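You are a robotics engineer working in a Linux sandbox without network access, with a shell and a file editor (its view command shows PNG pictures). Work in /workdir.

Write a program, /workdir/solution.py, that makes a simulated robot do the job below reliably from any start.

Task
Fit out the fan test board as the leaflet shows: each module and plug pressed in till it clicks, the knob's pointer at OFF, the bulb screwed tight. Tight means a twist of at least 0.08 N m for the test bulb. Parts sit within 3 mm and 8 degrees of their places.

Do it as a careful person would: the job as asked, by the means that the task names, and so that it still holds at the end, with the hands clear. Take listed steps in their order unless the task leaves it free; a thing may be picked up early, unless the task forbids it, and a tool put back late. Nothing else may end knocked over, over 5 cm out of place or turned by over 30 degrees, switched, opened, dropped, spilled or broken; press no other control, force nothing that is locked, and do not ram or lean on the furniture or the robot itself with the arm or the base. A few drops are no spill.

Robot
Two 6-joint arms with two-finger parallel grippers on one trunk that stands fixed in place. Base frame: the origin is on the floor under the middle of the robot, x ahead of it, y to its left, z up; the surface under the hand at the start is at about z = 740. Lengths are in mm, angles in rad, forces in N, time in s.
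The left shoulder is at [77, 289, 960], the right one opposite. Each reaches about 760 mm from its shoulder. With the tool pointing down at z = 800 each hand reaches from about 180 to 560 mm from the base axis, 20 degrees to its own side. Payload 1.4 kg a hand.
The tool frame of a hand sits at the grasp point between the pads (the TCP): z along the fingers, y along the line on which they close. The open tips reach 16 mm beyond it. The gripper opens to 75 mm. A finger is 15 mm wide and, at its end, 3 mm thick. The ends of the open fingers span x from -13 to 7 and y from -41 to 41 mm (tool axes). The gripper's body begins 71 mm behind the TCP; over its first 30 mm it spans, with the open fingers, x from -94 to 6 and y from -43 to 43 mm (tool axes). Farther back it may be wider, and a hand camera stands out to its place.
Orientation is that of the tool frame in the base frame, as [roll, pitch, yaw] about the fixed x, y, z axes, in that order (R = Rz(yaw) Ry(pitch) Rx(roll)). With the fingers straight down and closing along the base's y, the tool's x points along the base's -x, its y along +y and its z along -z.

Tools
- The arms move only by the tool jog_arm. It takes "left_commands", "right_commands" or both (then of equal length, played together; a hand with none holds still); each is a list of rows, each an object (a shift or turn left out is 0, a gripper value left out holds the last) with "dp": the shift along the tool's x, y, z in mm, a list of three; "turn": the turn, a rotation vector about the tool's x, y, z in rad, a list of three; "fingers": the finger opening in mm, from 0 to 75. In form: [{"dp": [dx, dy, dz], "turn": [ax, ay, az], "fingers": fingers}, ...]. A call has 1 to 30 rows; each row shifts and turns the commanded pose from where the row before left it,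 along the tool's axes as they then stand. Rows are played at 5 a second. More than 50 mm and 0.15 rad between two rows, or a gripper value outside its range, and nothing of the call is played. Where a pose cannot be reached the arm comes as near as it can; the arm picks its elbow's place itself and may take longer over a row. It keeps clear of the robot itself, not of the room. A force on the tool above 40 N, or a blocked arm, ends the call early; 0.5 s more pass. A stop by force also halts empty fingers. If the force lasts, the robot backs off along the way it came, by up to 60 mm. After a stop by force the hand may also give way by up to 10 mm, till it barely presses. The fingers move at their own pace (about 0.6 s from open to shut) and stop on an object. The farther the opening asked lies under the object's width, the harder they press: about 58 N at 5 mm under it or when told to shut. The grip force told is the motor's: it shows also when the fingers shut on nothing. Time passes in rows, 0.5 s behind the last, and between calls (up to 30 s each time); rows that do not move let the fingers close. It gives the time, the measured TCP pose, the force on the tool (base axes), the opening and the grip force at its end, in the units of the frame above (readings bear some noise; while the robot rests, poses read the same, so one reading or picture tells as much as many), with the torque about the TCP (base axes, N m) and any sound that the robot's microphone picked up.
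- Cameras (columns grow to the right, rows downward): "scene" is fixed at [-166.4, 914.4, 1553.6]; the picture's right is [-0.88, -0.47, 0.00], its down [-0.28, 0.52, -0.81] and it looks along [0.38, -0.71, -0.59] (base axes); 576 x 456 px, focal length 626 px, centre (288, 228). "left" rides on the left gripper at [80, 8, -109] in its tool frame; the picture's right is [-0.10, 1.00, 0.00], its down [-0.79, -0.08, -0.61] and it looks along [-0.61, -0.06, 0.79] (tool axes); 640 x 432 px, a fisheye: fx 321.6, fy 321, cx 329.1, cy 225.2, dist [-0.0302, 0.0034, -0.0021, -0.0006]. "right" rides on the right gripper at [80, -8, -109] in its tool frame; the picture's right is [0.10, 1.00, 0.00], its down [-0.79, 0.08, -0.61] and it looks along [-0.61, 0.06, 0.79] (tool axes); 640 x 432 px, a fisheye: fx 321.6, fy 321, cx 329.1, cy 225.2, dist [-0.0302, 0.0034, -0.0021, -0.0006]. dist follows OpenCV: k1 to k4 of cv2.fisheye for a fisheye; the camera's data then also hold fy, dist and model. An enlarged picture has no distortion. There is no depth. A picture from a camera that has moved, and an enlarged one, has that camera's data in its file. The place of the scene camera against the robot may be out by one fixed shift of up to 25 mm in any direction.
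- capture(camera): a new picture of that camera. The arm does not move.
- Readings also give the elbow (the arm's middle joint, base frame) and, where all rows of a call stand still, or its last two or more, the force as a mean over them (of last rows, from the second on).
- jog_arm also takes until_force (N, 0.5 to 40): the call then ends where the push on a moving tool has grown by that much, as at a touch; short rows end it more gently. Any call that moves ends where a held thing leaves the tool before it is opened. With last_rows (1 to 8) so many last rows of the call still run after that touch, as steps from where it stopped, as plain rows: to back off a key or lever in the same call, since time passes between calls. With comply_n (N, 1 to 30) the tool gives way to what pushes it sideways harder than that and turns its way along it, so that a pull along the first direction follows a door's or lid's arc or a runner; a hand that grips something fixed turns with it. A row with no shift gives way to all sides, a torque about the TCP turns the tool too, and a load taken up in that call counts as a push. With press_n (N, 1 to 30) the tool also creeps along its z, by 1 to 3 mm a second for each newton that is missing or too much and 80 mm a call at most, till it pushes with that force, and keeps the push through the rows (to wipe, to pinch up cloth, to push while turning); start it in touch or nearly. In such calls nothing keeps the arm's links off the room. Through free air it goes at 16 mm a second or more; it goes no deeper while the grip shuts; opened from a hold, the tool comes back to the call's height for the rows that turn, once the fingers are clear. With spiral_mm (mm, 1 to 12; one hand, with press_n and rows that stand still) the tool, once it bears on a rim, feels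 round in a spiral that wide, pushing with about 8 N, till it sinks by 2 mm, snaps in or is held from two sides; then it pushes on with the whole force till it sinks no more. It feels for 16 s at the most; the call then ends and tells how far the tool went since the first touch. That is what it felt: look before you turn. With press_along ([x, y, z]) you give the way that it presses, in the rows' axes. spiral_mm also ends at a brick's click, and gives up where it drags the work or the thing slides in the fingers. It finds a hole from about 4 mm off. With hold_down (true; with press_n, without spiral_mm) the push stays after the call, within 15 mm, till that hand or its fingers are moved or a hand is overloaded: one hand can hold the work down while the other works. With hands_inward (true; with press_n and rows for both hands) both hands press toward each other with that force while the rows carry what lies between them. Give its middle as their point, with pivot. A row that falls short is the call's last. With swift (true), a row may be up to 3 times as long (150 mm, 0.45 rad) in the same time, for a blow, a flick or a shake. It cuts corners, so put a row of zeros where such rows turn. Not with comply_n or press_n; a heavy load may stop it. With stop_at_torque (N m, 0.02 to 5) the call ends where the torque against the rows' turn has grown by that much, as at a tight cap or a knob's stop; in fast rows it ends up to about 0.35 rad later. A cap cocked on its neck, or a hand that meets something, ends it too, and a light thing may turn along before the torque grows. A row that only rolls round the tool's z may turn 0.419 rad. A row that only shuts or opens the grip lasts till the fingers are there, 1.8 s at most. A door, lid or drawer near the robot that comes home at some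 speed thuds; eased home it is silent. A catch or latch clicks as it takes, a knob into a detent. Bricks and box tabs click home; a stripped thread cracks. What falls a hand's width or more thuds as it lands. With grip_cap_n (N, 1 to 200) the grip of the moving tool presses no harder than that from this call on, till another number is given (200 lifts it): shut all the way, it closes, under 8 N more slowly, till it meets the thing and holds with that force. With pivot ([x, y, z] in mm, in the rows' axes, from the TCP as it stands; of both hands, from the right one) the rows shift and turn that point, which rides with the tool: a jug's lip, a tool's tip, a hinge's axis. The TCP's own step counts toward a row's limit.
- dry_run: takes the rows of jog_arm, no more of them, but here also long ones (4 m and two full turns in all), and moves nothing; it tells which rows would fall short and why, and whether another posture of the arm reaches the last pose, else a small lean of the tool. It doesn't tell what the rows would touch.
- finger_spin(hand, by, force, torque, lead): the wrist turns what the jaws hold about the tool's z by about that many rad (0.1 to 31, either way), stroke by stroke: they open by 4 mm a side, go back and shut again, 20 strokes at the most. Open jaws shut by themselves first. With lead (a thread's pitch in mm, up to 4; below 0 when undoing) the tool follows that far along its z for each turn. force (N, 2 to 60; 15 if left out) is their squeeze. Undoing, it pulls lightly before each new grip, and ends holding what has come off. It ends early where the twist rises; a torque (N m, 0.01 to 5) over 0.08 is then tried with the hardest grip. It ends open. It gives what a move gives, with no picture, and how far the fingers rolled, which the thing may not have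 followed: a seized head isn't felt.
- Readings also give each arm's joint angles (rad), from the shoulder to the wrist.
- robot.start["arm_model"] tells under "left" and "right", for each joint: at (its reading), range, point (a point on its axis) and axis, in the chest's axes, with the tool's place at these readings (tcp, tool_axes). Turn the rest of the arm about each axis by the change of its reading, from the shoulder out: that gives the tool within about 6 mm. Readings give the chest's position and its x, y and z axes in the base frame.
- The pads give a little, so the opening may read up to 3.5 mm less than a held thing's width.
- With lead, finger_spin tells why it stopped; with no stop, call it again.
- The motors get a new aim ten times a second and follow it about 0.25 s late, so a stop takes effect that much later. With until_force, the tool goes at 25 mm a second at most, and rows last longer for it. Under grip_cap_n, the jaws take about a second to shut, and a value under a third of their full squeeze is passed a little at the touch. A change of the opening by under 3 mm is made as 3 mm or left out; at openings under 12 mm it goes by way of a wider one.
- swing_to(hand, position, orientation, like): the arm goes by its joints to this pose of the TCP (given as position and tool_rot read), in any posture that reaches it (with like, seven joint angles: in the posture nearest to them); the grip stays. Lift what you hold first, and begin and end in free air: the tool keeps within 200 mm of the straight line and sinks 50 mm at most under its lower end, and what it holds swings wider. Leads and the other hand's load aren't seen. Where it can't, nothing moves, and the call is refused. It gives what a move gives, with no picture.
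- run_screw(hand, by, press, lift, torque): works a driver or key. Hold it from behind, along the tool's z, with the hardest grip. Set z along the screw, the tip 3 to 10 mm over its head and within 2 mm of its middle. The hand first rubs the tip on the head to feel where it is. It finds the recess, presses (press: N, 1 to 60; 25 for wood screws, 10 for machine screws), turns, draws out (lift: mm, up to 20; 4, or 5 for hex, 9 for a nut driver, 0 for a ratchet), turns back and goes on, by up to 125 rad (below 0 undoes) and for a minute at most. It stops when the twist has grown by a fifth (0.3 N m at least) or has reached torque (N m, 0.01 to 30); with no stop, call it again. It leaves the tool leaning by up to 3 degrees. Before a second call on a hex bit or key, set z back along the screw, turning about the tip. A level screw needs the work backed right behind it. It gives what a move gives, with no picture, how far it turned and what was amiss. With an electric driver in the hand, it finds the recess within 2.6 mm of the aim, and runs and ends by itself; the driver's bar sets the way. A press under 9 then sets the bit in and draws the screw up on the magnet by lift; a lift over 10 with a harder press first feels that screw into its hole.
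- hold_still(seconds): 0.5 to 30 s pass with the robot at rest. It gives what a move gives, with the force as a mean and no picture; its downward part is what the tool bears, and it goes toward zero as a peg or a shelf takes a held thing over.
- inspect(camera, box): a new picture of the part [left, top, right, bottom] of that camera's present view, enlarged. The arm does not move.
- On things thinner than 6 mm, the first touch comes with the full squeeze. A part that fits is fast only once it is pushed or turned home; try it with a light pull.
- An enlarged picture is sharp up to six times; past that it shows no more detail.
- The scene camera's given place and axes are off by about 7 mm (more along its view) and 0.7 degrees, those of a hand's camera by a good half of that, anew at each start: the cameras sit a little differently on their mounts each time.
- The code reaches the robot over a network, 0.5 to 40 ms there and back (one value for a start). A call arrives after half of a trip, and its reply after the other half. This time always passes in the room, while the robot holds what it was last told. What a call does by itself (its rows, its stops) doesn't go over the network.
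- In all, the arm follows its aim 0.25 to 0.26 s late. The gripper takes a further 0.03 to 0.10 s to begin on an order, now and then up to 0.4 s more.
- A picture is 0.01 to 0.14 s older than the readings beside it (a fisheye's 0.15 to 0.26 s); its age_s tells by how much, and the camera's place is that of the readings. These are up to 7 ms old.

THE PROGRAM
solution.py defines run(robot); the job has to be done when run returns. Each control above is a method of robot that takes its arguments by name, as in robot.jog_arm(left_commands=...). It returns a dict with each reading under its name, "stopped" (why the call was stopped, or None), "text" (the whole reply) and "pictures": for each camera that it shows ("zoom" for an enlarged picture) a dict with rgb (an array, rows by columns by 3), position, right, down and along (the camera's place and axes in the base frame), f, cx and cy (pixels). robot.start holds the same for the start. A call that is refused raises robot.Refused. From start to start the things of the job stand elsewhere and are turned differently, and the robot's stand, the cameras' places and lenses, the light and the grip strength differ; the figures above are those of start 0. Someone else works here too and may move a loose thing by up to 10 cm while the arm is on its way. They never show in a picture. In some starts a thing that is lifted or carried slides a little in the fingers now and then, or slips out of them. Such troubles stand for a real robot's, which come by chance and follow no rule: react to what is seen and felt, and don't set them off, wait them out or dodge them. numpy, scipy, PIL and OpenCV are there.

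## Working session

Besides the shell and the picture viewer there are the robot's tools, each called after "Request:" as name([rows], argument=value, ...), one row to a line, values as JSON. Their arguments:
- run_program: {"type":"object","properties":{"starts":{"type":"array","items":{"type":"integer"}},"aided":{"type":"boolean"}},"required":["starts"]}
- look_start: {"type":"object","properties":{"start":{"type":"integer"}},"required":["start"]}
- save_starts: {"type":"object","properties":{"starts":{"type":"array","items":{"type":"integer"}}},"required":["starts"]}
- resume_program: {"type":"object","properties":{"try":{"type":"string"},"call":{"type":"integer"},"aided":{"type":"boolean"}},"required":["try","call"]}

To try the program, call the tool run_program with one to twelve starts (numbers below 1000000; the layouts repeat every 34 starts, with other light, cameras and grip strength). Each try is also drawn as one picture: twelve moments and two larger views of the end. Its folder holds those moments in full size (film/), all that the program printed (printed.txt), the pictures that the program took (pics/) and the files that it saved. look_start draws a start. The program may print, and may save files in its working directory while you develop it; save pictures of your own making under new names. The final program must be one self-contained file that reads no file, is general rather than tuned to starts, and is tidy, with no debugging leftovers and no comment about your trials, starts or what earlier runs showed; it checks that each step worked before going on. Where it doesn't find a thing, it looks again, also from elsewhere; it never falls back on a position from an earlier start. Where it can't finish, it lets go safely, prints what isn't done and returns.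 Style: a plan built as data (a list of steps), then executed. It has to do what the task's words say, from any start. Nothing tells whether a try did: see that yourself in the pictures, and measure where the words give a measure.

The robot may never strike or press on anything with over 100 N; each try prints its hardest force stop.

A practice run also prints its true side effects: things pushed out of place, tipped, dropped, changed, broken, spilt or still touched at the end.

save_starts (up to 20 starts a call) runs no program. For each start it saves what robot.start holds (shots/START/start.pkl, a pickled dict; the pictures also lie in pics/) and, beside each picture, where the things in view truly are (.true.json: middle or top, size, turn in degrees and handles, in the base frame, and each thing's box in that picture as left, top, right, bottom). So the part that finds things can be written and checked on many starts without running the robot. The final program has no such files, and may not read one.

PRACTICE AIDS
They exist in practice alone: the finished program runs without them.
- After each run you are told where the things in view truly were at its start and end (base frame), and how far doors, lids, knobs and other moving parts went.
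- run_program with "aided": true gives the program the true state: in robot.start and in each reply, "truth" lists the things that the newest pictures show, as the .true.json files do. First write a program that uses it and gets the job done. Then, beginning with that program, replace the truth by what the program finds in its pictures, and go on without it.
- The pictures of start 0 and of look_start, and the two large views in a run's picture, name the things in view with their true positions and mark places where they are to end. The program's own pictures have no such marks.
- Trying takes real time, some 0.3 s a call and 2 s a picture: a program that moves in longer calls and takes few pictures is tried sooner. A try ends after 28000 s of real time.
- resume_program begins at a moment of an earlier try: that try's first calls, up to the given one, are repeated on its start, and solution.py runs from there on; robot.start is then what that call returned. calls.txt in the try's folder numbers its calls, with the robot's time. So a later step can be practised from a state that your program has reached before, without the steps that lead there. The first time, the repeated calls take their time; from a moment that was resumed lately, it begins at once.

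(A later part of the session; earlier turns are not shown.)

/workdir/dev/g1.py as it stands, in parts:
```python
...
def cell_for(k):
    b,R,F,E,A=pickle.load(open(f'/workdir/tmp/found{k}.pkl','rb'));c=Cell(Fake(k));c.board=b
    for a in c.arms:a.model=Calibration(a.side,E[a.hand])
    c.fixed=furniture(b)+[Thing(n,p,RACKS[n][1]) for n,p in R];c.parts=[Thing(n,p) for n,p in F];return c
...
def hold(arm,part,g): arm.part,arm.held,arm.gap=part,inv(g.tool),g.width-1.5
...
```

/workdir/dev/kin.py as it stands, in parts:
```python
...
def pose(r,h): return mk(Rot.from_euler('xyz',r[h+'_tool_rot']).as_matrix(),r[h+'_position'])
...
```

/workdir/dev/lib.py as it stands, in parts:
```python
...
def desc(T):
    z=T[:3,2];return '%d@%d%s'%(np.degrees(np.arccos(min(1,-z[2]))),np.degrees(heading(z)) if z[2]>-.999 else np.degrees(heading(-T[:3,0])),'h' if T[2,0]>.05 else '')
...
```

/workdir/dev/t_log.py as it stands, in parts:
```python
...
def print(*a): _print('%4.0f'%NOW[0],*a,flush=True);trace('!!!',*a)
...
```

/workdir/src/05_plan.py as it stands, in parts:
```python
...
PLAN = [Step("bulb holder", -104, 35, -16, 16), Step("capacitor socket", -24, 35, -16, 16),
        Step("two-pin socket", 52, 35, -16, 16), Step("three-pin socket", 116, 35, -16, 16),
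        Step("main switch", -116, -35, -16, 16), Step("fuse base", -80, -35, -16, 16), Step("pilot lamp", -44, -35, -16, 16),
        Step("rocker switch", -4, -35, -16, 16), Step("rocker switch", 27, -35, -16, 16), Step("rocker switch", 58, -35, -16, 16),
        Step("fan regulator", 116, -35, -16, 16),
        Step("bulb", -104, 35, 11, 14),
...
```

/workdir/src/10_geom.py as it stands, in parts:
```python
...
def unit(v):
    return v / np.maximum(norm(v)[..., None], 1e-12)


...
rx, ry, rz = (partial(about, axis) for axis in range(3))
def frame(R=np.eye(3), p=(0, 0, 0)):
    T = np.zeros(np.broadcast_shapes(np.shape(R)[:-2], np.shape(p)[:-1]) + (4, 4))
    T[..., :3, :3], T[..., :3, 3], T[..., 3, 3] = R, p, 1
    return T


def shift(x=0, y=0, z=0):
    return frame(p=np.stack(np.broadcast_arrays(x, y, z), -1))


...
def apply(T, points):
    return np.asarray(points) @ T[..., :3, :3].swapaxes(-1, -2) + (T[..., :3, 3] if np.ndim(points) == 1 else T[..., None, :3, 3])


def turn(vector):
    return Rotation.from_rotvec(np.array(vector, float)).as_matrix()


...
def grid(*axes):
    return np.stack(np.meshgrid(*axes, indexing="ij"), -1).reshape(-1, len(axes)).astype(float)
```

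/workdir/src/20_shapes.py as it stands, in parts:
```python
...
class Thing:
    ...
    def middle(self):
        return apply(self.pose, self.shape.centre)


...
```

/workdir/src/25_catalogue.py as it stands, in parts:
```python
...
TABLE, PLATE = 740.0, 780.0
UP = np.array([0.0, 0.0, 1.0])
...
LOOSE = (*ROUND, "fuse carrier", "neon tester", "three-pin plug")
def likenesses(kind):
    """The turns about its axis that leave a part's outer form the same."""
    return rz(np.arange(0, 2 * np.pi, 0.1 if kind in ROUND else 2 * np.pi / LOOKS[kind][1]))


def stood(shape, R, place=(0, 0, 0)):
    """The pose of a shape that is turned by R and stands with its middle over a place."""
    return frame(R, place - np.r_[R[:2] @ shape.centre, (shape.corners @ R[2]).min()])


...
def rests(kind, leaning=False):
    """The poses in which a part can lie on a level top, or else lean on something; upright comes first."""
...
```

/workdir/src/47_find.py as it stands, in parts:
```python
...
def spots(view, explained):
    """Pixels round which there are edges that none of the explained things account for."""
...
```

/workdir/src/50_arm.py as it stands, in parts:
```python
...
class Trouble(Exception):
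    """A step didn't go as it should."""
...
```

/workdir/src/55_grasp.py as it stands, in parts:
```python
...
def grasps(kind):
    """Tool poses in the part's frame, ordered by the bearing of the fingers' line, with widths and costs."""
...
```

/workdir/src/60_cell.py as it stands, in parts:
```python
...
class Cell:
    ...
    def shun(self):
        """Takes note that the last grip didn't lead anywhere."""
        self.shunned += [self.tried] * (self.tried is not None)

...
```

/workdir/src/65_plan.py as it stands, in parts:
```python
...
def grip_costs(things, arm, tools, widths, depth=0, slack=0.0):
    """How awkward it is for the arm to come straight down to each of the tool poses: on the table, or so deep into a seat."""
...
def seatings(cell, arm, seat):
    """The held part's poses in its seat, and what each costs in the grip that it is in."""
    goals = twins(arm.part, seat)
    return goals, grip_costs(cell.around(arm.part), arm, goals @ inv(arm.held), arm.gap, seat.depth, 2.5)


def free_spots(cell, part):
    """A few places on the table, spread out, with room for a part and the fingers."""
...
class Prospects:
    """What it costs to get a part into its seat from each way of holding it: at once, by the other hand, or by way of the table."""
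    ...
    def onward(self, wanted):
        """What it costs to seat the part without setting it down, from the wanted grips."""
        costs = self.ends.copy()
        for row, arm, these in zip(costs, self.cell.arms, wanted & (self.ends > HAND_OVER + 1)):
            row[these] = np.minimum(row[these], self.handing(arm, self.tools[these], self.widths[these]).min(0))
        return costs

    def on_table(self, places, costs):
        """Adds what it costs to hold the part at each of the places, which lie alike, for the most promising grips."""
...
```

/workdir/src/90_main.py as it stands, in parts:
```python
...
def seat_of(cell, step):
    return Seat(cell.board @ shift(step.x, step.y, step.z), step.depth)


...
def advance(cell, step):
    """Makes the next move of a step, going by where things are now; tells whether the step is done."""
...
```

```bash
cd /workdir && cat dev/g1.py; sed -n 5,100p src/25_catalogue.py | cut -c1-200
```

```text
from dev.fake import *
def cell_for(k):
    b,R,F,E,A=pickle.load(open(f'/workdir/tmp/found{k}.pkl','rb'));c=Cell(Fake(k));c.board=b
    for a in c.arms:a.model=Calibration(a.side,E[a.hand])
    c.fixed=furniture(b)+[Thing(n,p,RACKS[n][1]) for n,p in R];c.parts=[Thing(n,p) for n,p in F];return c
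def desc(T):
    z=T[:3,2];return '%d@%d%s'%(np.degrees(np.arccos(min(1,-z[2]))),np.degrees(heading(z)) if z[2]>-.999 else np.degrees(heading(-T[:3,0])),'h' if T[2,0]>.05 else '')
def hold(arm,part,g): arm.part,arm.held,arm.gap=part,inv(g.tool),g.width-1.5
if __name__=='__main__':
  for k in [int(a) for a in sys.argv[1:]]:
    c=cell_for(k);done=[];t=time.time();out=[]
    for s in PLAN:
        t1=time.time();seat=Seat(c.board@shift(s.x,s.y,s.z),s.depth);o=s.kind[:9]+':';easy=True
        part=min((p for p in c.parts if p.kind==s.kind and p not in done),key=lambda p:norm(p.middle-[380,-100,750]))
        for hop in range(6):
            P=Prospects(c,part,seat);arm=c.holder(part)
            if not arm:
                g=P.best_grip(True);arm=g.arm;fetch=g.back is not UP
                o+=' %s%s%.1f[%s w%d]'%('fetch' if fetch else '',arm.hand[0].upper(),FETCH-g.cost if fetch else g.cost,desc(part.pose@g.tool),g.width if g.width<99 else 0)
                if fetch and g.cost>FETCH: o+=' FAIL';easy=False;break
                easy&=not fetch and g.width<WIDE;hold(arm,part,g)
            goals,costs=seatings(c,arm,seat);cs=costs.min()
            ch,g,M=P.best_meeting(arm) if cs>REGRIP+1 else (np.inf,0,0);cp,place=P.best_place(arm) if cs>REGRIP+1 and (ch>HAND_OVER+2.5 or part.pose[2,2]>.9) else (np.inf,0)
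            if np.isinf(min(cs,ch,cp)): o+=' STUCK';easy=False;break
            if cs<=min(ch,cp): o+=' seat%.1f[%s]'%(cs,desc(goals[costs.argmin()]@inv(arm.held)));easy&=cs<3;break
            easy=False
            if ch<cp: o+=' hand%.1f[%s+%s]'%(ch,desc(M@inv(arm.held)),desc(M@g.tool));arm.part=None;hold(g.arm,part,g);part.pose=M
            else: o+=' put%.1f'%cp;arm.part=None;part.pose=place
        for a in c.arms:a.part=None
        part.pose=seat.pose;done.append(part)
        if not easy: out.append(o+' %.0fs'%(time.time()-t1))
    print(k,c.board[:2,3].round(),'%.0fs\n  '%(time.time()-t),'\n   '.join(out))
BODY, CAP = 16.0, 27.0
WINDOWS = [(-104, 35, 48), (-24, 35, 74), (52, 35, 32), (116, 35, 48), (-116, -35, 26), (-80, -35, 30),
           (-44, -35, 26), (-4, -35, 26), (27, -35, 26), (58, -35, 26), (116, -35, 48)]
PLATE_OUTLINE = rect(292, 141, 8, -1)


def drawn(outline, z):
    return at(outline, z + 0.05), UP


def board_shape():
    """The board, with x to the right and y to the back, and its origin on the plate."""
    marks = [drawn(rounded(PLATE_OUTLINE, 3), -0.05)]
    for x, y, width in WINDOWS:
        window = rect(width - 3.6, 40.4, x, y)
        marks.append(drawn(window, -0.05))
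        for a, b in zip(at(window, -3), np.roll(at(window, -3), -1, 0)):
            marks.append((np.array([a + 4 * unit(b - a), b - 4 * unit(b - a)]), np.cross(UP, unit(b - a))))
    return Shape([], marks)


def module(width, solids=(), marks=()):
    body = [at(rect(width - 6.6, 37.4), 0), *prism(rect(width - 4, 40), 1.3, BODY + 0.2)]
    return Shape([body, prism(rounded(rect(width, 44), 2), BODY, CAP), *solids], marks, 1.5)


def pin(r, top, x, y):
    return lathe([(r - 0.9, 0), (r, 1.1), (r, top + 0.3)], x, y, 10)


def blade(y):
    return [at(rect(1, 6, 0, y), 0), *prism(rect(2, 7, 0, y), 0.8, 13.3)]


def holes(*places):
    return [drawn(circle(r, x, y, 12), CAP) for r, x, y in places]


def dome(r, z, rise, start=0.0):
    return [(r * math.cos(a), z + rise * math.sin(a)) for a in np.linspace(start, 1.42, 7)]


PLUG_OUTLINE = [(-19, -18), (19, -18), (19, 2), (8, 20), (-8, 20), (-19, 2)]
SHAPES = {
    "bulb holder": module(48, [lathe([(18, CAP - 0.2), (18, 45.7)], n=32)], [drawn(circle(13.3, n=32), 45.7)]),
    "capacitor socket": module(74, marks=holes(*[(1.75, x, y) for x, y in grid([-19, 19], [-5, 5])])),
    "two-pin socket": module(32, marks=holes((2.25, 0, -8), (2.25, 0, 8))),
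    "three-pin socket": module(48, marks=holes((3.75, 0, 11), (2.75, -9.5, -8), (2.75, 9.5, -8))),
    "main switch": module(26, [pillow(rect(15, 30), 2.05, 22, 31, 2)]),
    "fuse base": module(30, marks=[drawn(rect(2.6, 7.6, 0, y), CAP) for y in (-11, 11)]),
    "pilot lamp": module(26, [lathe([(7, CAP - 0.2)] + dome(7, 28.7, 3), n=20)]),
    "rocker switch": module(26, [pillow(rect(15, 30), 2.05, 22, 31, 2)]),
    "fan regulator": module(48, [lathe([(3, CAP - 0.2), (3, 37), (2, 38)], n=16)],
                            [drawn(rect(13, 6, x, 17.35), CAP) for x in (-14.5, 14.5)]),
    "bulb": Shape([lathe([(5, 0), (12.7, 4.6), (12.7, 19.7)], n=32), lathe([(14.6, 19.5), (15.05, 31.5)], n=32),
                   lathe([(13.2, 27), (21.05, 44), (22.3, 48.6), (22.2, 52.6), (21.3, 61.5), (19.3, 64.8), (16.25, 67.6),
                          (10.4, 71.4), (3, 73)], n=32)], spacing=1.5),
    "fuse carrier": Shape([pillow(rect(18, 38), 3.05, 13, 33, 3), blade(-11), blade(11)], spacing=1.2),
    "knob": Shape([lathe([(12, 0), (12.35, 19.2)])], [drawn(rect(2.3, 9.9, 0, 6.85), 19.6)], 1.2),
    "capacitor": Shape([lathe([(12, 12), (12, 52.2), (11.2, 53)], n=32), pin(1.5, 12, 0, -5), pin(1.5, 12, 0, 5)],
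                       [(at(circle(12.05, n=32), z), at(circle(1, n=32), 0)) for z in (41.4, 46.5)], 1.2),
    "neon tester": Shape([pillow(rect(22, 34), 4.05, 16.2, 38.2, 4), pin(2, 16.2, 0, -8), pin(2, 16.2, 0, 8),
                          lathe([(5, 38), (3, 41.2)], n=16)], spacing=1.2),
    "three-pin plug": Shape([pillow(PLUG_OUTLINE, 4, 16.3, 40, 1.5), pin(3.5, 16.3, 0, 11), pin(2.5, 16.3, -9.5, -8),
                             pin(2.5, 16.3, 9.5, -8)] + [lathe([(3, 39.8), (2, 42)], x, -7, 12) for x in (-10, 0, 10)],
                            spacing=1.2),
}
BOARD = board_shape()
BOARD_BOX = Shape([prism(rect(298, 147, 8, -1), TABLE - PLATE, 0)], spacing=20)
RACKS = {"long rack": ((285, -30), Shape([prism(rect(166, 55), 0, 24)], spacing=4)),
         "short rack": ((285, 60), Shape([prism(rect(150, 60), 0, 24)], spacing=4))}

# Each kind's colour (hue against the white plate, then brightness against the table), and the number of
# turns about its axis that leave it the same (0: any turn).
WHITE, CREAM, BLACK = (0.97, 0.99, 1.04, 1.45), (1.03, 1.02, 0.95, 1.33), (0.95, 0.98, 1.07, 0.45)
LOOKS = {"bulb holder": (BLACK, 2), "capacitor socket": ((0.57, 0.87, 1.56, 0.9), 2),
         "two-pin socket": ((0.93, 0.98, 1.09, 0.98), 2), "three-pin socket": (CREAM, 1),
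         "main switch": ((1.55, 0.71, 0.74, 0.72), 2), "fuse base": ((1.22, 0.91, 0.87, 0.57), 2),
         "pilot lamp": ((0.65, 1.46, 0.89, 0.72), 2), "rocker switch": (WHITE, 2), "fan regulator": (WHITE, 1),
         "bulb": (WHITE, 0), "fuse carrier": (CREAM, 2), "knob": (BLACK, 1), "capacitor": (WHITE, 2),
         "neon tester": ((1.55, 0.9, 0.55, 0.8), 2), "three-pin plug": ((1.36, 1.13, 0.51, 0.9), 1)}
TABLE_HUE = np.array([1.115, 1.02, 0.865])
ROUND = ("bulb", "knob", "capacitor")
LOOSE = (*ROUND, "fuse carrier", "neon tester", "three-pin plug")


def likenesses(kind):
    """The turns about its axis that leave a part's outer form the same."""
    return rz(np.arange(0, 2 * np.pi, 0.1 if kind in ROUND else 2 * np.pi / LOOKS[kind][1]))


def stood(shape, R, place=(0, 0, 0)):
    """The pose of a shape that is turned by R and stands with its middle over a place."""
    return frame(R, place - np.r_[R[:2] @ shape.centre, (shape.corners @ R[2]).min()])
```

```bash
cd /workdir && cp runs/038_start48/found.pkl tmp/found48.pkl && cat > dev/g6.py <<'E'
"""planner-level test of tumbled parts: LAYOUTS(comma) [kind..]"""
from dev.g1 import *
import dev.lib as lib
OUT=[]
class Done(Exception): pass
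def tipped(part,pose):
    sh=part.shape;R=pose[:3,:3]
    best=max(((up,rest) for rest in rests(part.kind) for up in likenesses(part.kind)@rest[2,:3]@R.T),key=lambda p:p[0][2])[0]
    if best[2]<.9999: R=turn(unit(np.cross(best,UP))*math.acos(best[2]))@R
    return stood(sh,R,[*apply(pose,sh.centre)[:2],TABLE])
def take(cell,part,g,choose):
    OUT.append('%s%s%.1f[%s w%d]'%('fetch' if g.back is not UP else '',g.arm.hand[0].upper(),g.cost,desc(part.pose@g.tool),g.width)+('('+part.kind+')')*(part is not TARGET[0]))
    hold(g.arm,part,g);cell.tried=g;g.arm.strikes=0;part.pose=shift(z=45)@part.pose
def put_down(cell,arm,goal):
    part=arm.part;arm.part=None;part.pose=tipped(part,goal);cell.shun();OUT.append('put%s'%np.round(goal[2,:3],1).tolist())
def hand_over(cell,giver,g,pose):
    part=giver.part;giver.part=None;hold(g.arm,part,g);part.pose=pose;OUT.append('hand[w%d]'%g.width)
def enter(cell,arm,seat):
    OUT.append('seat%.1f'%seatings(cell,arm,seat)[1].min());raise Done
def shove(cell,part): raise Trouble('shove')
for f in (take,put_down,hand_over,enter,shove): setattr(lib,f.__name__,f)
lib.trace=lambda *a:None
TARGET=[None]
def trial(k,n,rest,seed):
    c=cell_for(k);rng=np.random.default_rng(seed)
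    for s in PLAN[:n]:
        p=next(p for p in c.parts if p.kind==s.kind and p not in c.fitted);p.pose=seat_of(c,s).pose;c.fitted.append(p)
    s=PLAN[n];same=[p for p in c.parts if p.kind==s.kind and p not in c.fitted];part=same[0]
    for p in same[1:]: c.parts.remove(p)
    c.at_hand=list(c.parts);spots=free_spots(c,part);TARGET[0]=part
    part.pose=frame(rz(rng.uniform(0,6.3)),spots[rng.integers(len(spots))])@rest;OUT.clear()
    try:
        for _ in range(14): advance(c,s)
    except Done: return True
    except Trouble as e: OUT.append(str(e))
    return False
if __name__=='__main__':
  bad=tot=moves=0
  for k in [int(a) for a in sys.argv[1].split(',')]:
    for n,s in enumerate(PLAN):
        if n and PLAN[n-1].kind==s.kind or sys.argv[2:] and s.kind not in sys.argv[2:]: continue
        for r,rest in enumerate(rests(s.kind)):
            if r==0 and s.kind not in LOOSE: continue
            t=time.time();ok=trial(k,n,rest,k*100+n*7+r);tot+=1;bad+=not ok;moves+=len(OUT)
            if not ok or len(OUT)>int(os.environ.get('N',6)): print(k,s.kind,rest[2,:3].round(1),'OK' if ok else 'FAIL',len(OUT),' '.join(OUT)[:int(os.environ.get('W',150))],'%.0fs'%(time.time()-t),flush=True)
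  print('failed',bad,'of',tot,'moves',moves)
E
(timeout 560 python3 -m dev.g6 48 > tmp/g6a.txt 2>&1 &) ; timeout 560 python3 -m dev.g6 8 > tmp/g6b.txt 2>&1; sleep 5; cat tmp/g6a.txt tmp/g6b.txt
```

```text
Traceback (most recent call last):
  File "/workdir/dev/g6.py", line 44, in <module>
    t=time.time();ok=trial(k,n,rest,k*100+n*7+r);tot+=1;bad+=not ok;moves+=len(OUT)
                     ~~~~~^^^^^^^^^^^^^^^^^^^^^^
  File "/workdir/dev/g6.py", line 25, in trial
    c=cell_for(k);rng=np.random.default_rng(seed)
  File "/workdir/dev/g1.py", line 3, in cell_for
    b,R,F,E,A=pickle.load(open(f'/workdir/tmp/found{k}.pkl','rb'));c=Cell(Fake(k));c.board=b
                                                                          ~~~~^^^
  File "/workdir/dev/fake.py", line 5, in __init__
    s.start=pickle.load(open(f'shots/{k}/start.pkl','rb'));s.q={h:np.delete(np.array(s.start[h+'_joint angles']),2) for h in SIDES};s.gap={h:75 for h in SIDES};s.t=0
                        ~~~~^^^^^^^^^^^^^^^^^^^^^^^^^^^^^
FileNotFoundError: [Errno 2] No such file or directory: 'shots/48/start.pkl'
failed 0 of 63 moves 188
```

```bash
cd /workdir && sed -i 's/Cell(Fake(k))/Cell(Fake(0))/' dev/g1.py && (timeout 570 python3 -m dev.g6 48,7 > tmp/g6a.txt 2>&1 &) ; timeout 570 python3 -m dev.g6 22,17 > tmp/g6b.txt 2>&1; sleep 5; cat tmp/g6a.txt tmp/g6b.txt
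```

```text
48 capacitor socket [ 0.  0. -1.] FAIL 14 fetchL7.5[0@-18 w40] put[0.0, 0.0, -1.0] fetchL7.5[54@50 w42] put[0.0, 0.0, -1.0] fetchL7.5[64@9 w40] put[0.0, 0.0, -1.0] fetchR7.5[41@57 w43] put[0.0 87s
22 capacitor socket [ 0.  0. -1.] FAIL 14 fetchL7.5[0@-63 w40] put[0.0, 0.0, -1.0] fetchL7.5[52@29 w40] put[0.0, 0.0, -1.0] fetchL7.5[17@-118h w41] put[0.0, 0.0, -1.0] fetchL7.5[1@100 w42] put 79s
22 main switch [ 0.5  0.  -0.9] OK 7 fetchL7.5[0@-37 w40] put[0.5, 0.0, -0.9] fetchL7.5[59@34 w47] put[0.5, 0.0, -0.9] R1.7[29@22 w40] hand[w26] seat0.2 32s
22 pilot lamp [-0.   0.2 -1. ] OK 7 fetchL7.5[0@50 w22] put[-0.0, 0.2, -1.0] fetchR7.5[39@107 w46] put[-0.0, 0.2, -1.0] R0.1[1@-8 w26] hand[w44] seat0.4 27s
Traceback (most recent call last):
  File "/workdir/dev/g6.py", line 44, in <module>
    t=time.time();ok=trial(k,n,rest,k*100+n*7+r);tot+=1;bad+=not ok;moves+=len(OUT)
                     ~~~~~^^^^^^^^^^^^^^^^^^^^^^
  File "/workdir/dev/g6.py", line 27, in trial
    p=next(p for p in c.parts if p.kind==s.kind and p not in c.fitted);p.pose=seat_of(c,s).pose;c.fitted.append(p)
StopIteration
```

```bash
cd /workdir && cat > dev/g7.py <<'E'
from dev.g6 import *
def state(k,n,rest,seed):
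    c=cell_for(k);rng=np.random.default_rng(seed)
    for s in PLAN[:n]:
        p=next(p for p in c.parts if p.kind==s.kind and p not in c.fitted);p.pose=seat_of(c,s).pose;c.fitted.append(p)
    s=PLAN[n];part=[p for p in c.parts if p.kind==s.kind and p not in c.fitted][0];spots=free_spots(c,part)
    part.pose=frame(rz(rng.uniform(0,6.3)),spots[rng.integers(len(spots))])@rest
    return c,s,part
if __name__=='__main__':
  for k,n,r in ((22,1,1),(48,1,1),(8,1,1),(22,4,None),(22,6,None)):
    kind=PLAN[n].kind;R=rests(kind);r=r or next(i for i,x in enumerate(R) if -.99<x[2,2]<-.8 or x[2,2]<-.9 and n==6)
    c,s,part=state(k,n,R[r],k*100+n*7+r);P=Prospects(c,part,seat_of(c,s))
    tools=part.pose@P.tools;picks=np.array([P.costs+grip_costs(P.things,a,tools,P.widths) for a in c.arms])
    print(k,kind,R[r][2,:3],part.middle.round(),'picks',np.isfinite(picks).sum(1),picks.min(1),'widths',set(P.widths[np.isfinite(picks).any(0)]))
    print('  ends',{w:P.ends[:,P.widths==w].min(1).round(1).tolist() for w in set(P.widths) if w<99})
    print('  onward',(picks+P.onward(picks<picks.min()+3)).min())
    for poses,left in P.places: print('  place',poses[0,2,:3],left.min().round(1),np.isfinite(left).sum(),P.on_table(poses,picks).min())
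E
python3 -m dev.g7
```

```text
22 capacitor socket [ 0.  0. -1.] [354. 305. 754.] picks [3 0] [0.5 inf] widths {np.float64(40.0), np.float64(70.0)}
  ends {np.float64(70.0): [inf, inf], np.float64(40.0): [inf, inf], np.float64(74.0): [0.6, 2.5], np.float64(44.0): [inf, inf]}
  onward inf
  place [0. 0. 1.] 5.8 60 inf
  place [-0.    0.99  0.13] 6.0 60 inf
  place [ 0.99 -0.    0.13] 15.6 60 inf
48 capacitor socket [ 0.  0. -1.] [438. 254. 754.] picks [3 0] [0.5 inf] widths {np.float64(40.0), np.float64(70.0)}
  ends {np.float64(70.0): [inf, inf], np.float64(40.0): [inf, inf], np.float64(74.0): [0.5, inf], np.float64(44.0): [inf, inf]}
  onward inf
  place [0. 0. 1.] 5.6 60 inf
  place [-0.    0.99  0.13] 6.1 60 inf
  place [ 0.99 -0.    0.13] 15.6 60 inf
8 capacitor socket [ 0.  0. -1.] [266. 135. 754.] picks [3 1] [0.57 1.49] widths {np.float64(40.0), np.float64(70.0)}
  ends {np.float64(70.0): [inf, inf], np.float64(40.0): [inf, inf], np.float64(74.0): [0.3, 0.6], np.float64(44.0): [0.3, 0.8]}
  onward 5.111910354593691
  place [0. 0. 1.] 3.9 60 inf
  place [-0.    0.99  0.13] 6.1 60 inf
  place [ 0.99 -0.    0.13] 4.5 60 inf
22 main switch [ 0.5   0.   -0.87] [355. 200. 756.] picks [5 0] [0.14  inf] widths {np.float64(40.0), np.float64(44.0)}
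  ends {np.float64(40.0): [inf, inf], np.float64(44.0): [0.3, inf], np.float64(22.0): [inf, inf], np.float64(26.0): [0.2, inf]}
  onward inf
  place [0. 0. 1.] 3.5 60 inf
  place [-0.99  0.    0.13] 4.5 60 inf
  place [-0.   -0.99  0.13] 4.5 60 inf
22 pilot lamp [-0.43  0.   -0.9 ] [355. 200. 756.] picks [3 0] [0.14  inf] widths {np.float64(40.0), np.float64(44.0)}
  ends {np.float64(40.0): [inf, inf], np.float64(44.0): [0.4, inf], np.float64(22.0): [inf, inf], np.float64(26.0): [inf, inf]}
  onward inf
  place [0. 0. 1.] 3.7 60 inf
  place [0.99 0.   0.13] 4.5 60 inf
  place [-0.   -0.99  0.13] 8.2 60 inf
```

```bash
cd /workdir && cat > dev/_t.py <<'E'
from dev.g7 import *
G=grasps('capacitor socket')
b,t,ch=grid(np.arange(4)*90,np.arange(-172.5,181,7.5),range(4)).T
for bb in (0,90):
  for c in range(4): print(bb,c,t[(b==bb)&(ch==c)&np.isfinite(G.widths)].tolist())
E
python3 -m dev._t; cat src/45_room.py | sed -n 1,54p
```

```text
0 0 [-165.0, -150.0, -135.0, -120.0, -105.0, -90.0, -75.0, -67.5, -60.0, -52.5, -45.0, -37.5, -30.0, -22.5, -15.0, -7.5, 0.0, 7.5, 15.0, 22.5, 30.0, 37.5, 45.0, 52.5, 60.0, 67.5, 75.0, 90.0, 105.0, 120.0, 135.0, 150.0, 165.0, 180.0]
0 1 [-165.0, -150.0, -135.0, -120.0, -105.0, -90.0, -75.0, -67.5, -60.0, -52.5, -45.0, -37.5, -30.0, -22.5, -15.0, -7.5, 0.0, 7.5, 15.0, 22.5, 30.0, 37.5, 45.0, 52.5, 60.0, 67.5, 75.0, 90.0, 105.0, 120.0, 135.0, 150.0, 165.0, 180.0]
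0 2 [-165.0, -150.0, -135.0, -120.0, -105.0, -90.0, -75.0, -67.5, -60.0, -52.5, -45.0, -37.5, -30.0, -22.5, -15.0, -7.5, 0.0, 7.5, 15.0, 22.5, 30.0, 37.5, 45.0, 52.5, 60.0, 67.5, 75.0, 90.0, 105.0, 120.0, 135.0, 150.0, 165.0, 180.0]
0 3 [180.0]
90 0 [-165.0, -150.0, -135.0, -120.0, -105.0, -90.0, -75.0, -67.5, -60.0, -52.5, -45.0, -37.5, -30.0, -22.5, -15.0, -7.5, 0.0, 7.5, 15.0, 22.5, 30.0, 37.5, 45.0, 52.5, 60.0, 67.5, 75.0, 90.0, 105.0, 120.0, 135.0, 150.0, 165.0, 180.0]
90 1 [-165.0, -150.0, -135.0, -120.0, -105.0, -90.0, -75.0, -67.5, -60.0, -52.5, -45.0, -37.5, -30.0, -22.5, -15.0, -7.5, 0.0, 7.5, 15.0, 22.5, 30.0, 37.5, 45.0, 52.5, 60.0, 67.5, 75.0, 90.0, 105.0, 120.0, 135.0, 150.0, 165.0, 180.0]
90 2 [-165.0, -150.0, -135.0, -120.0, -105.0, -90.0, -75.0, -67.5, -60.0, -52.5, -45.0, -37.5, -30.0, -22.5, -15.0, -7.5, 0.0, 7.5, 15.0, 22.5, 30.0, 37.5, 45.0, 52.5, 60.0, 67.5, 75.0, 90.0, 105.0, 120.0, 135.0, 150.0, 165.0, 180.0]
90 3 [180.0]
# ---------------------------------------------------------------- what is in the way

def block(x, y, z):
    return Shape([prism(rect(x[1] - x[0], y[1] - y[0], sum(x) / 2, sum(y) / 2), *z)], spacing=1e4)


SHOULDERS = [lathe([(62, 880), (62, 985), (25, 1022)], 60, y, 12) for y in (-300, 300)]
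BEAM = Thing("beam", np.eye(4), Shape([prism(rect(342, 1040, -29, 0), 700, 893), *SHOULDERS], spacing=1e4), 22)
LEAFLET = Shape([[np.c_[np.full(3, x), [(150, 0), (340, 0), (315, 252)]] for x in (-208, 212)]], spacing=1e4)
NEIGHBOURS = [((-900, -428), (-200, 140), (0, 60)), ((-900, -445), (140, 380), (0, 260)), ((-430, -366), (-82, -4), (0, 40)),
              ((-423, -359), (48, 112), (0, 47)), ((-405, -377), (66, 94), (0, 142)), ((-400, -357), (-155, -129), (0, 20))]
TABLE_LOW, TABLE_HIGH = np.array([-420, -255]), np.array([520, 380])


def furniture(board):
    """The work place that the board is screwed to, with the next work place to its left."""
    bench = board @ shift(z=TABLE - PLATE)
    return [BEAM, Thing("table", bench, block((-1000, 560), (-262, 420), (-50, 0))),
            Thing("wall", bench, block((TABLE_HIGH[0], 900), (-1000, 600), (-50, 900)), 2),
            Thing("leaflet", bench, LEAFLET, 4), Thing("board", board, BOARD_BOX),
            Thing("brackets", bench, block((-162, 178), (-12, 12), (0, 7))),
            *[Thing("neighbour", bench, block(*box), 3) for box in NEIGHBOURS]]


def on_table(board, point, margin):
    place = apply(inv(board), point)[:2]
    return (place > TABLE_LOW - margin).all() and (place < TABLE_HIGH + margin).all()


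def clearance(centres, radii, things, far=40.0):
    """For each set of balls, how near it comes to the things; far at the most."""
    flat = centres.reshape(-1, 3)
    radii = np.broadcast_to(radii, centres.shape[:-1]).ravel()
    gaps = np.full(len(flat), far)
    for thing in things:
        shape = thing.shape
        index = np.flatnonzero(norm(flat - thing.middle) < shape.radius + radii + far + thing.pad)
        local = apply(inv(thing.pose), flat[index])
        rough = norm(np.maximum(abs(local - shape.centre) - (shape.high - shape.centre), 0)) - radii[index] - thing.pad
        near = rough < gaps[index]
        if near.any():
            index = index[near]
            fine = shape.distance(local[near]) - radii[index] - thing.pad
            gaps[index] = np.minimum(gaps[index], np.where(rough[near] > -radii[index] - thing.pad, np.maximum(fine, rough[near]), fine))
    return gaps.reshape(centres.shape[:-1]).min(-1)


def apart(centres, radii, other_centres, other_radii):
    """For each set of balls, how near it comes to another set; only every few of the fingers' points count."""
    mine, theirs = ((r > 0) | (np.arange(len(r)) % 7 == 0) for r in (radii, other_radii))
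    distances = cdist(centres[..., mine, :].reshape(-1, 3), other_centres[theirs]) - np.maximum(other_radii[theirs], 8)
    return (distances.min(1).reshape(*centres.shape[:-2], -1) - np.maximum(radii[mine], 8)).min(-1)
```

```bash
cd /workdir; ls; wc -l src/*.py; cat src/55_grasp.py
```

```text
__pycache__
build.sh
dev
kin0.py
mont.py
pics
runs
shots
snap
snap.sh
solution.py
src
start0
t.sh
tab.py
tmp
    15 src/00_head.py
    13 src/05_plan.py
    94 src/10_geom.py
   130 src/20_shapes.py
   114 src/25_catalogue.py
   125 src/30_vision.py
   123 src/35_kinematics.py
    71 src/40_hand.py
    54 src/45_room.py
   246 src/47_find.py
   231 src/50_arm.py
    44 src/55_grasp.py
    87 src/60_cell.py
   163 src/62_fetch.py
   183 src/65_plan.py
   153 src/70_sight.py
   186 src/75_hands.py
   187 src/77_fit.py
   130 src/80_start.py
   150 src/90_main.py
  2499 total
# ---------------------------------------------------------------- ways to hold a part

Grasps = namedtuple("Grasps", "tools widths costs bearings")
WIDE = 70
CAP_HOLDS = [(23.6, 5), (25.0, 5), (26.4, 5), (10, 4)]

# For each kind: the (height, finger depth) pairs at which it may be held, the firmest first, and the y of its side faces.
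HOLDS = {"bulb holder": ([(37, 7), (37, 5), (21.5, 3)], 0), "bulb": ([(50.5, 8), (50.5, 5), (26, 6)], 0),
         "fuse carrier": ([(24, 6), (24, 2.5)], 0), "knob": ([(11.5, 7), (12, 4)], 0),
         "capacitor": ([(43, 6), (43, 3.5), (33, 5), (21, 5)], 0), "neon tester": ([(28, 7), (28, 3.5)], 0),
         "three-pin plug": ([(29, 7), (29, 4)], -6)}


@cache
def grasps(kind):
    """Tool poses in the part's frame, ordered by the bearing of the fingers' line, with widths and costs."""
    shape, (holds, side_y) = SHAPES[kind], HOLDS.get(kind, (CAP_HOLDS, 0))
    count = 24 if kind in ROUND or kind == "bulb holder" else 4
    bearing, tilt, choice = grid(np.arange(count) * 2 * np.pi / count, np.radians(np.arange(-172.5, 181, 7.5)), range(len(holds))).T
    height, depth = np.array(holds)[choice.astype(int)].T
    across = rz(bearing)[..., 1]
    line = np.arange(-45, 45.1, 0.5)
    centres = np.c_[np.zeros_like(height), side_y * across[:, 0] ** 2, height]
    lines = {tuple(key) for key in np.c_[centres, across]}
    spans = {key: line[shape.distance(key[:3] + np.outer(line, key[3:])) < 0.05][[0, -1]] for key in lines}
    low, high = np.array([spans[tuple(key)] for key in np.c_[centres, across]]).T
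    tools = pointing(centres + across * (low + high)[:, None] / 2, bearing, tilt) @ shift(z=depth - 16)
    free = clearance(*hand_balls(tools, high - low + 5, 1), [Thing(kind, np.eye(4))], 3) > 0
    useful = (abs(tilt) < 1.2) | (np.round(np.degrees(tilt) / 7.5) % 2 == 0)
    widths = np.where(free & useful & (high - low < 74.5), high - low, np.inf)
    pointer_hidden = (kind == "knob") * np.maximum(0.4 - unit(apply(tools, [80, 0, -109]) - shape.high * UP)[:, 2], 0)
    return Grasps(tools, widths, 0.12 * choice + 0.5 * (depth < 4) + 1.5 * (widths > WIDE) + 5 * pointer_hidden, count)


def steady(part):
    """Poses over the origin in which a part may be set down for a new grip."""
    poses = np.array(rests(part.kind))
    upright = (poses[:, 2, 2] > 0.99) & (part.kind not in ("fuse carrier", "capacitor"))
    sideways = (abs(poses[:, 2, 2]) < 0.6) & (part.pose[2, 2] < 0.9 or not upright.any())
    if part.kind in ROUND:
        poses[sideways] = poses[sideways] @ frame(rz(heading(poses[sideways, 2, :2]) - heading(part.pose[2, :2])))
    return poses[upright | sideways]
```

```bash
cd /workdir; cat src/25_catalogue.py; cat src/05_plan.py
```

```text
# ---------------------------------------------------------------- the board and its parts

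TABLE, PLATE = 740.0, 780.0
UP = np.array([0.0, 0.0, 1.0])
BODY, CAP = 16.0, 27.0
WINDOWS = [(-104, 35, 48), (-24, 35, 74), (52, 35, 32), (116, 35, 48), (-116, -35, 26), (-80, -35, 30),
           (-44, -35, 26), (-4, -35, 26), (27, -35, 26), (58, -35, 26), (116, -35, 48)]
PLATE_OUTLINE = rect(292, 141, 8, -1)


def drawn(outline, z):
    return at(outline, z + 0.05), UP


def board_shape():
    """The board, with x to the right and y to the back, and its origin on the plate."""
    marks = [drawn(rounded(PLATE_OUTLINE, 3), -0.05)]
    for x, y, width in WINDOWS:
        window = rect(width - 3.6, 40.4, x, y)
        marks.append(drawn(window, -0.05))
        for a, b in zip(at(window, -3), np.roll(at(window, -3), -1, 0)):
            marks.append((np.array([a + 4 * unit(b - a), b - 4 * unit(b - a)]), np.cross(UP, unit(b - a))))
    return Shape([], marks)


def module(width, solids=(), marks=()):
    body = [at(rect(width - 6.6, 37.4), 0), *prism(rect(width - 4, 40), 1.3, BODY + 0.2)]
    return Shape([body, prism(rounded(rect(width, 44), 2), BODY, CAP), *solids], marks, 1.5)


def pin(r, top, x, y):
    return lathe([(r - 0.9, 0), (r, 1.1), (r, top + 0.3)], x, y, 10)


def blade(y):
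    return [at(rect(1, 6, 0, y), 0), *prism(rect(2, 7, 0, y), 0.8, 13.3)]


def holes(*places):
    return [drawn(circle(r, x, y, 12), CAP) for r, x, y in places]


def dome(r, z, rise, start=0.0):
    return [(r * math.cos(a), z + rise * math.sin(a)) for a in np.linspace(start, 1.42, 7)]


PLUG_OUTLINE = [(-19, -18), (19, -18), (19, 2), (8, 20), (-8, 20), (-19, 2)]
SHAPES = {
    "bulb holder": module(48, [lathe([(18, CAP - 0.2), (18, 45.7)], n=32)], [drawn(circle(13.3, n=32), 45.7)]),
    "capacitor socket": module(74, marks=holes(*[(1.75, x, y) for x, y in grid([-19, 19], [-5, 5])])),
    "two-pin socket": module(32, marks=holes((2.25, 0, -8), (2.25, 0, 8))),
    "three-pin socket": module(48, marks=holes((3.75, 0, 11), (2.75, -9.5, -8), (2.75, 9.5, -8))),
    "main switch": module(26, [pillow(rect(15, 30), 2.05, 22, 31, 2)]),
    "fuse base": module(30, marks=[drawn(rect(2.6, 7.6, 0, y), CAP) for y in (-11, 11)]),
    "pilot lamp": module(26, [lathe([(7, CAP - 0.2)] + dome(7, 28.7, 3), n=20)]),
    "rocker switch": module(26, [pillow(rect(15, 30), 2.05, 22, 31, 2)]),
    "fan regulator": module(48, [lathe([(3, CAP - 0.2), (3, 37), (2, 38)], n=16)],
                            [drawn(rect(13, 6, x, 17.35), CAP) for x in (-14.5, 14.5)]),
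    "bulb": Shape([lathe([(5, 0), (12.7, 4.6), (12.7, 19.7)], n=32), lathe([(14.6, 19.5), (15.05, 31.5)], n=32),
                   lathe([(13.2, 27), (21.05, 44), (22.3, 48.6), (22.2, 52.6), (21.3, 61.5), (19.3, 64.8), (16.25, 67.6),
                          (10.4, 71.4), (3, 73)], n=32)], spacing=1.5),
    "fuse carrier": Shape([pillow(rect(18, 38), 3.05, 13, 33, 3), blade(-11), blade(11)], spacing=1.2),
    "knob": Shape([lathe([(12, 0), (12.35, 19.2)])], [drawn(rect(2.3, 9.9, 0, 6.85), 19.6)], 1.2),
    "capacitor": Shape([lathe([(12, 12), (12, 52.2), (11.2, 53)], n=32), pin(1.5, 12, 0, -5), pin(1.5, 12, 0, 5)],
                       [(at(circle(12.05, n=32), z), at(circle(1, n=32), 0)) for z in (41.4, 46.5)], 1.2),
    "neon tester": Shape([pillow(rect(22, 34), 4.05, 16.2, 38.2, 4), pin(2, 16.2, 0, -8), pin(2, 16.2, 0, 8),
                          lathe([(5, 38), (3, 41.2)], n=16)], spacing=1.2),
    "three-pin plug": Shape([pillow(PLUG_OUTLINE, 4, 16.3, 40, 1.5), pin(3.5, 16.3, 0, 11), pin(2.5, 16.3, -9.5, -8),
                             pin(2.5, 16.3, 9.5, -8)] + [lathe([(3, 39.8), (2, 42)], x, -7, 12) for x in (-10, 0, 10)],
                            spacing=1.2),
}
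BOARD = board_shape()
BOARD_BOX = Shape([prism(rect(298, 147, 8, -1), TABLE - PLATE, 0)], spacing=20)
RACKS = {"long rack": ((285, -30), Shape([prism(rect(166, 55), 0, 24)], spacing=4)),
         "short rack": ((285, 60), Shape([prism(rect(150, 60), 0, 24)], spacing=4))}

# Each kind's colour (hue against the white plate, then brightness against the table), and the number of
# turns about its axis that leave it the same (0: any turn).
WHITE, CREAM, BLACK = (0.97, 0.99, 1.04, 1.45), (1.03, 1.02, 0.95, 1.33), (0.95, 0.98, 1.07, 0.45)
LOOKS = {"bulb holder": (BLACK, 2), "capacitor socket": ((0.57, 0.87, 1.56, 0.9), 2),
         "two-pin socket": ((0.93, 0.98, 1.09, 0.98), 2), "three-pin socket": (CREAM, 1),
         "main switch": ((1.55, 0.71, 0.74, 0.72), 2), "fuse base": ((1.22, 0.91, 0.87, 0.57), 2),
         "pilot lamp": ((0.65, 1.46, 0.89, 0.72), 2), "rocker switch": (WHITE, 2), "fan regulator": (WHITE, 1),
         "bulb": (WHITE, 0), "fuse carrier": (CREAM, 2), "knob": (BLACK, 1), "capacitor": (WHITE, 2),
         "neon tester": ((1.55, 0.9, 0.55, 0.8), 2), "three-pin plug": ((1.36, 1.13, 0.51, 0.9), 1)}
TABLE_HUE = np.array([1.115, 1.02, 0.865])
ROUND = ("bulb", "knob", "capacitor")
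LOOSE = (*ROUND, "fuse carrier", "neon tester", "three-pin plug")


def likenesses(kind):
    """The turns about its axis that leave a part's outer form the same."""
    return rz(np.arange(0, 2 * np.pi, 0.1 if kind in ROUND else 2 * np.pi / LOOKS[kind][1]))


def stood(shape, R, place=(0, 0, 0)):
    """The pose of a shape that is turned by R and stands with its middle over a place."""
    return frame(R, place - np.r_[R[:2] @ shape.centre, (shape.corners @ R[2]).min()])


@cache
def rests(kind, leaning=False):
    """The poses in which a part can lie on a level top, or else lean on something; upright comes first."""
    shape, downs = SHAPES[kind], [-UP]
    planes = ConvexHull(shape.corners - shape.heart).equations
    planes = planes[np.argsort(-planes[:, 3])]
    tipped = [(planes[:, :3] @ R @ (shape.corners - shape.heart).T).max(1) for R in turn(0.12 * unit(grid(*[[-1, 0, 1]] * 3)))]
    all_round = rz(2.4 * np.arange(600)) @ ry(np.arccos(np.linspace(-1, 1, 600))) @ UP
    for down in [*planes[np.min(tipped, 0) + planes[:, 3] > -0.02, :3], *all_round[:600 * leaning]]:
        if (likenesses(kind) @ down @ np.transpose(downs)).max() < (0.955 if leaning else 0.9):
            downs.append(down)
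    return [stood(shape, R) for R in [np.eye(3)] + [ry(np.pi - math.acos(min(down[2], 1))) @ rz(-heading(down)) for down in downs[1:]]]


# The leaflet's order: each part's kind, its place on the board, how high its foot ends above the plate, and how deep it goes in.
Step = namedtuple("Step", "kind x y z depth")
PLAN = [Step("bulb holder", -104, 35, -16, 16), Step("capacitor socket", -24, 35, -16, 16),
        Step("two-pin socket", 52, 35, -16, 16), Step("three-pin socket", 116, 35, -16, 16),
        Step("main switch", -116, -35, -16, 16), Step("fuse base", -80, -35, -16, 16), Step("pilot lamp", -44, -35, -16, 16),
        Step("rocker switch", -4, -35, -16, 16), Step("rocker switch", 27, -35, -16, 16), Step("rocker switch", 58, -35, -16, 16),
        Step("fan regulator", 116, -35, -16, 16),
        Step("bulb", -104, 35, 11, 14),
        Step("fuse carrier", -80, -35, -2, 13), Step("knob", 116, -35, 11.5, 10.5),
        Step("capacitor", -43, 35, -1, 12), Step("capacitor", -5, 35, -1, 12),
        Step("neon tester", 52, 35, -5.2, 16.2), Step("three-pin plug", 116, 35, -5.3, 16.3)]
```

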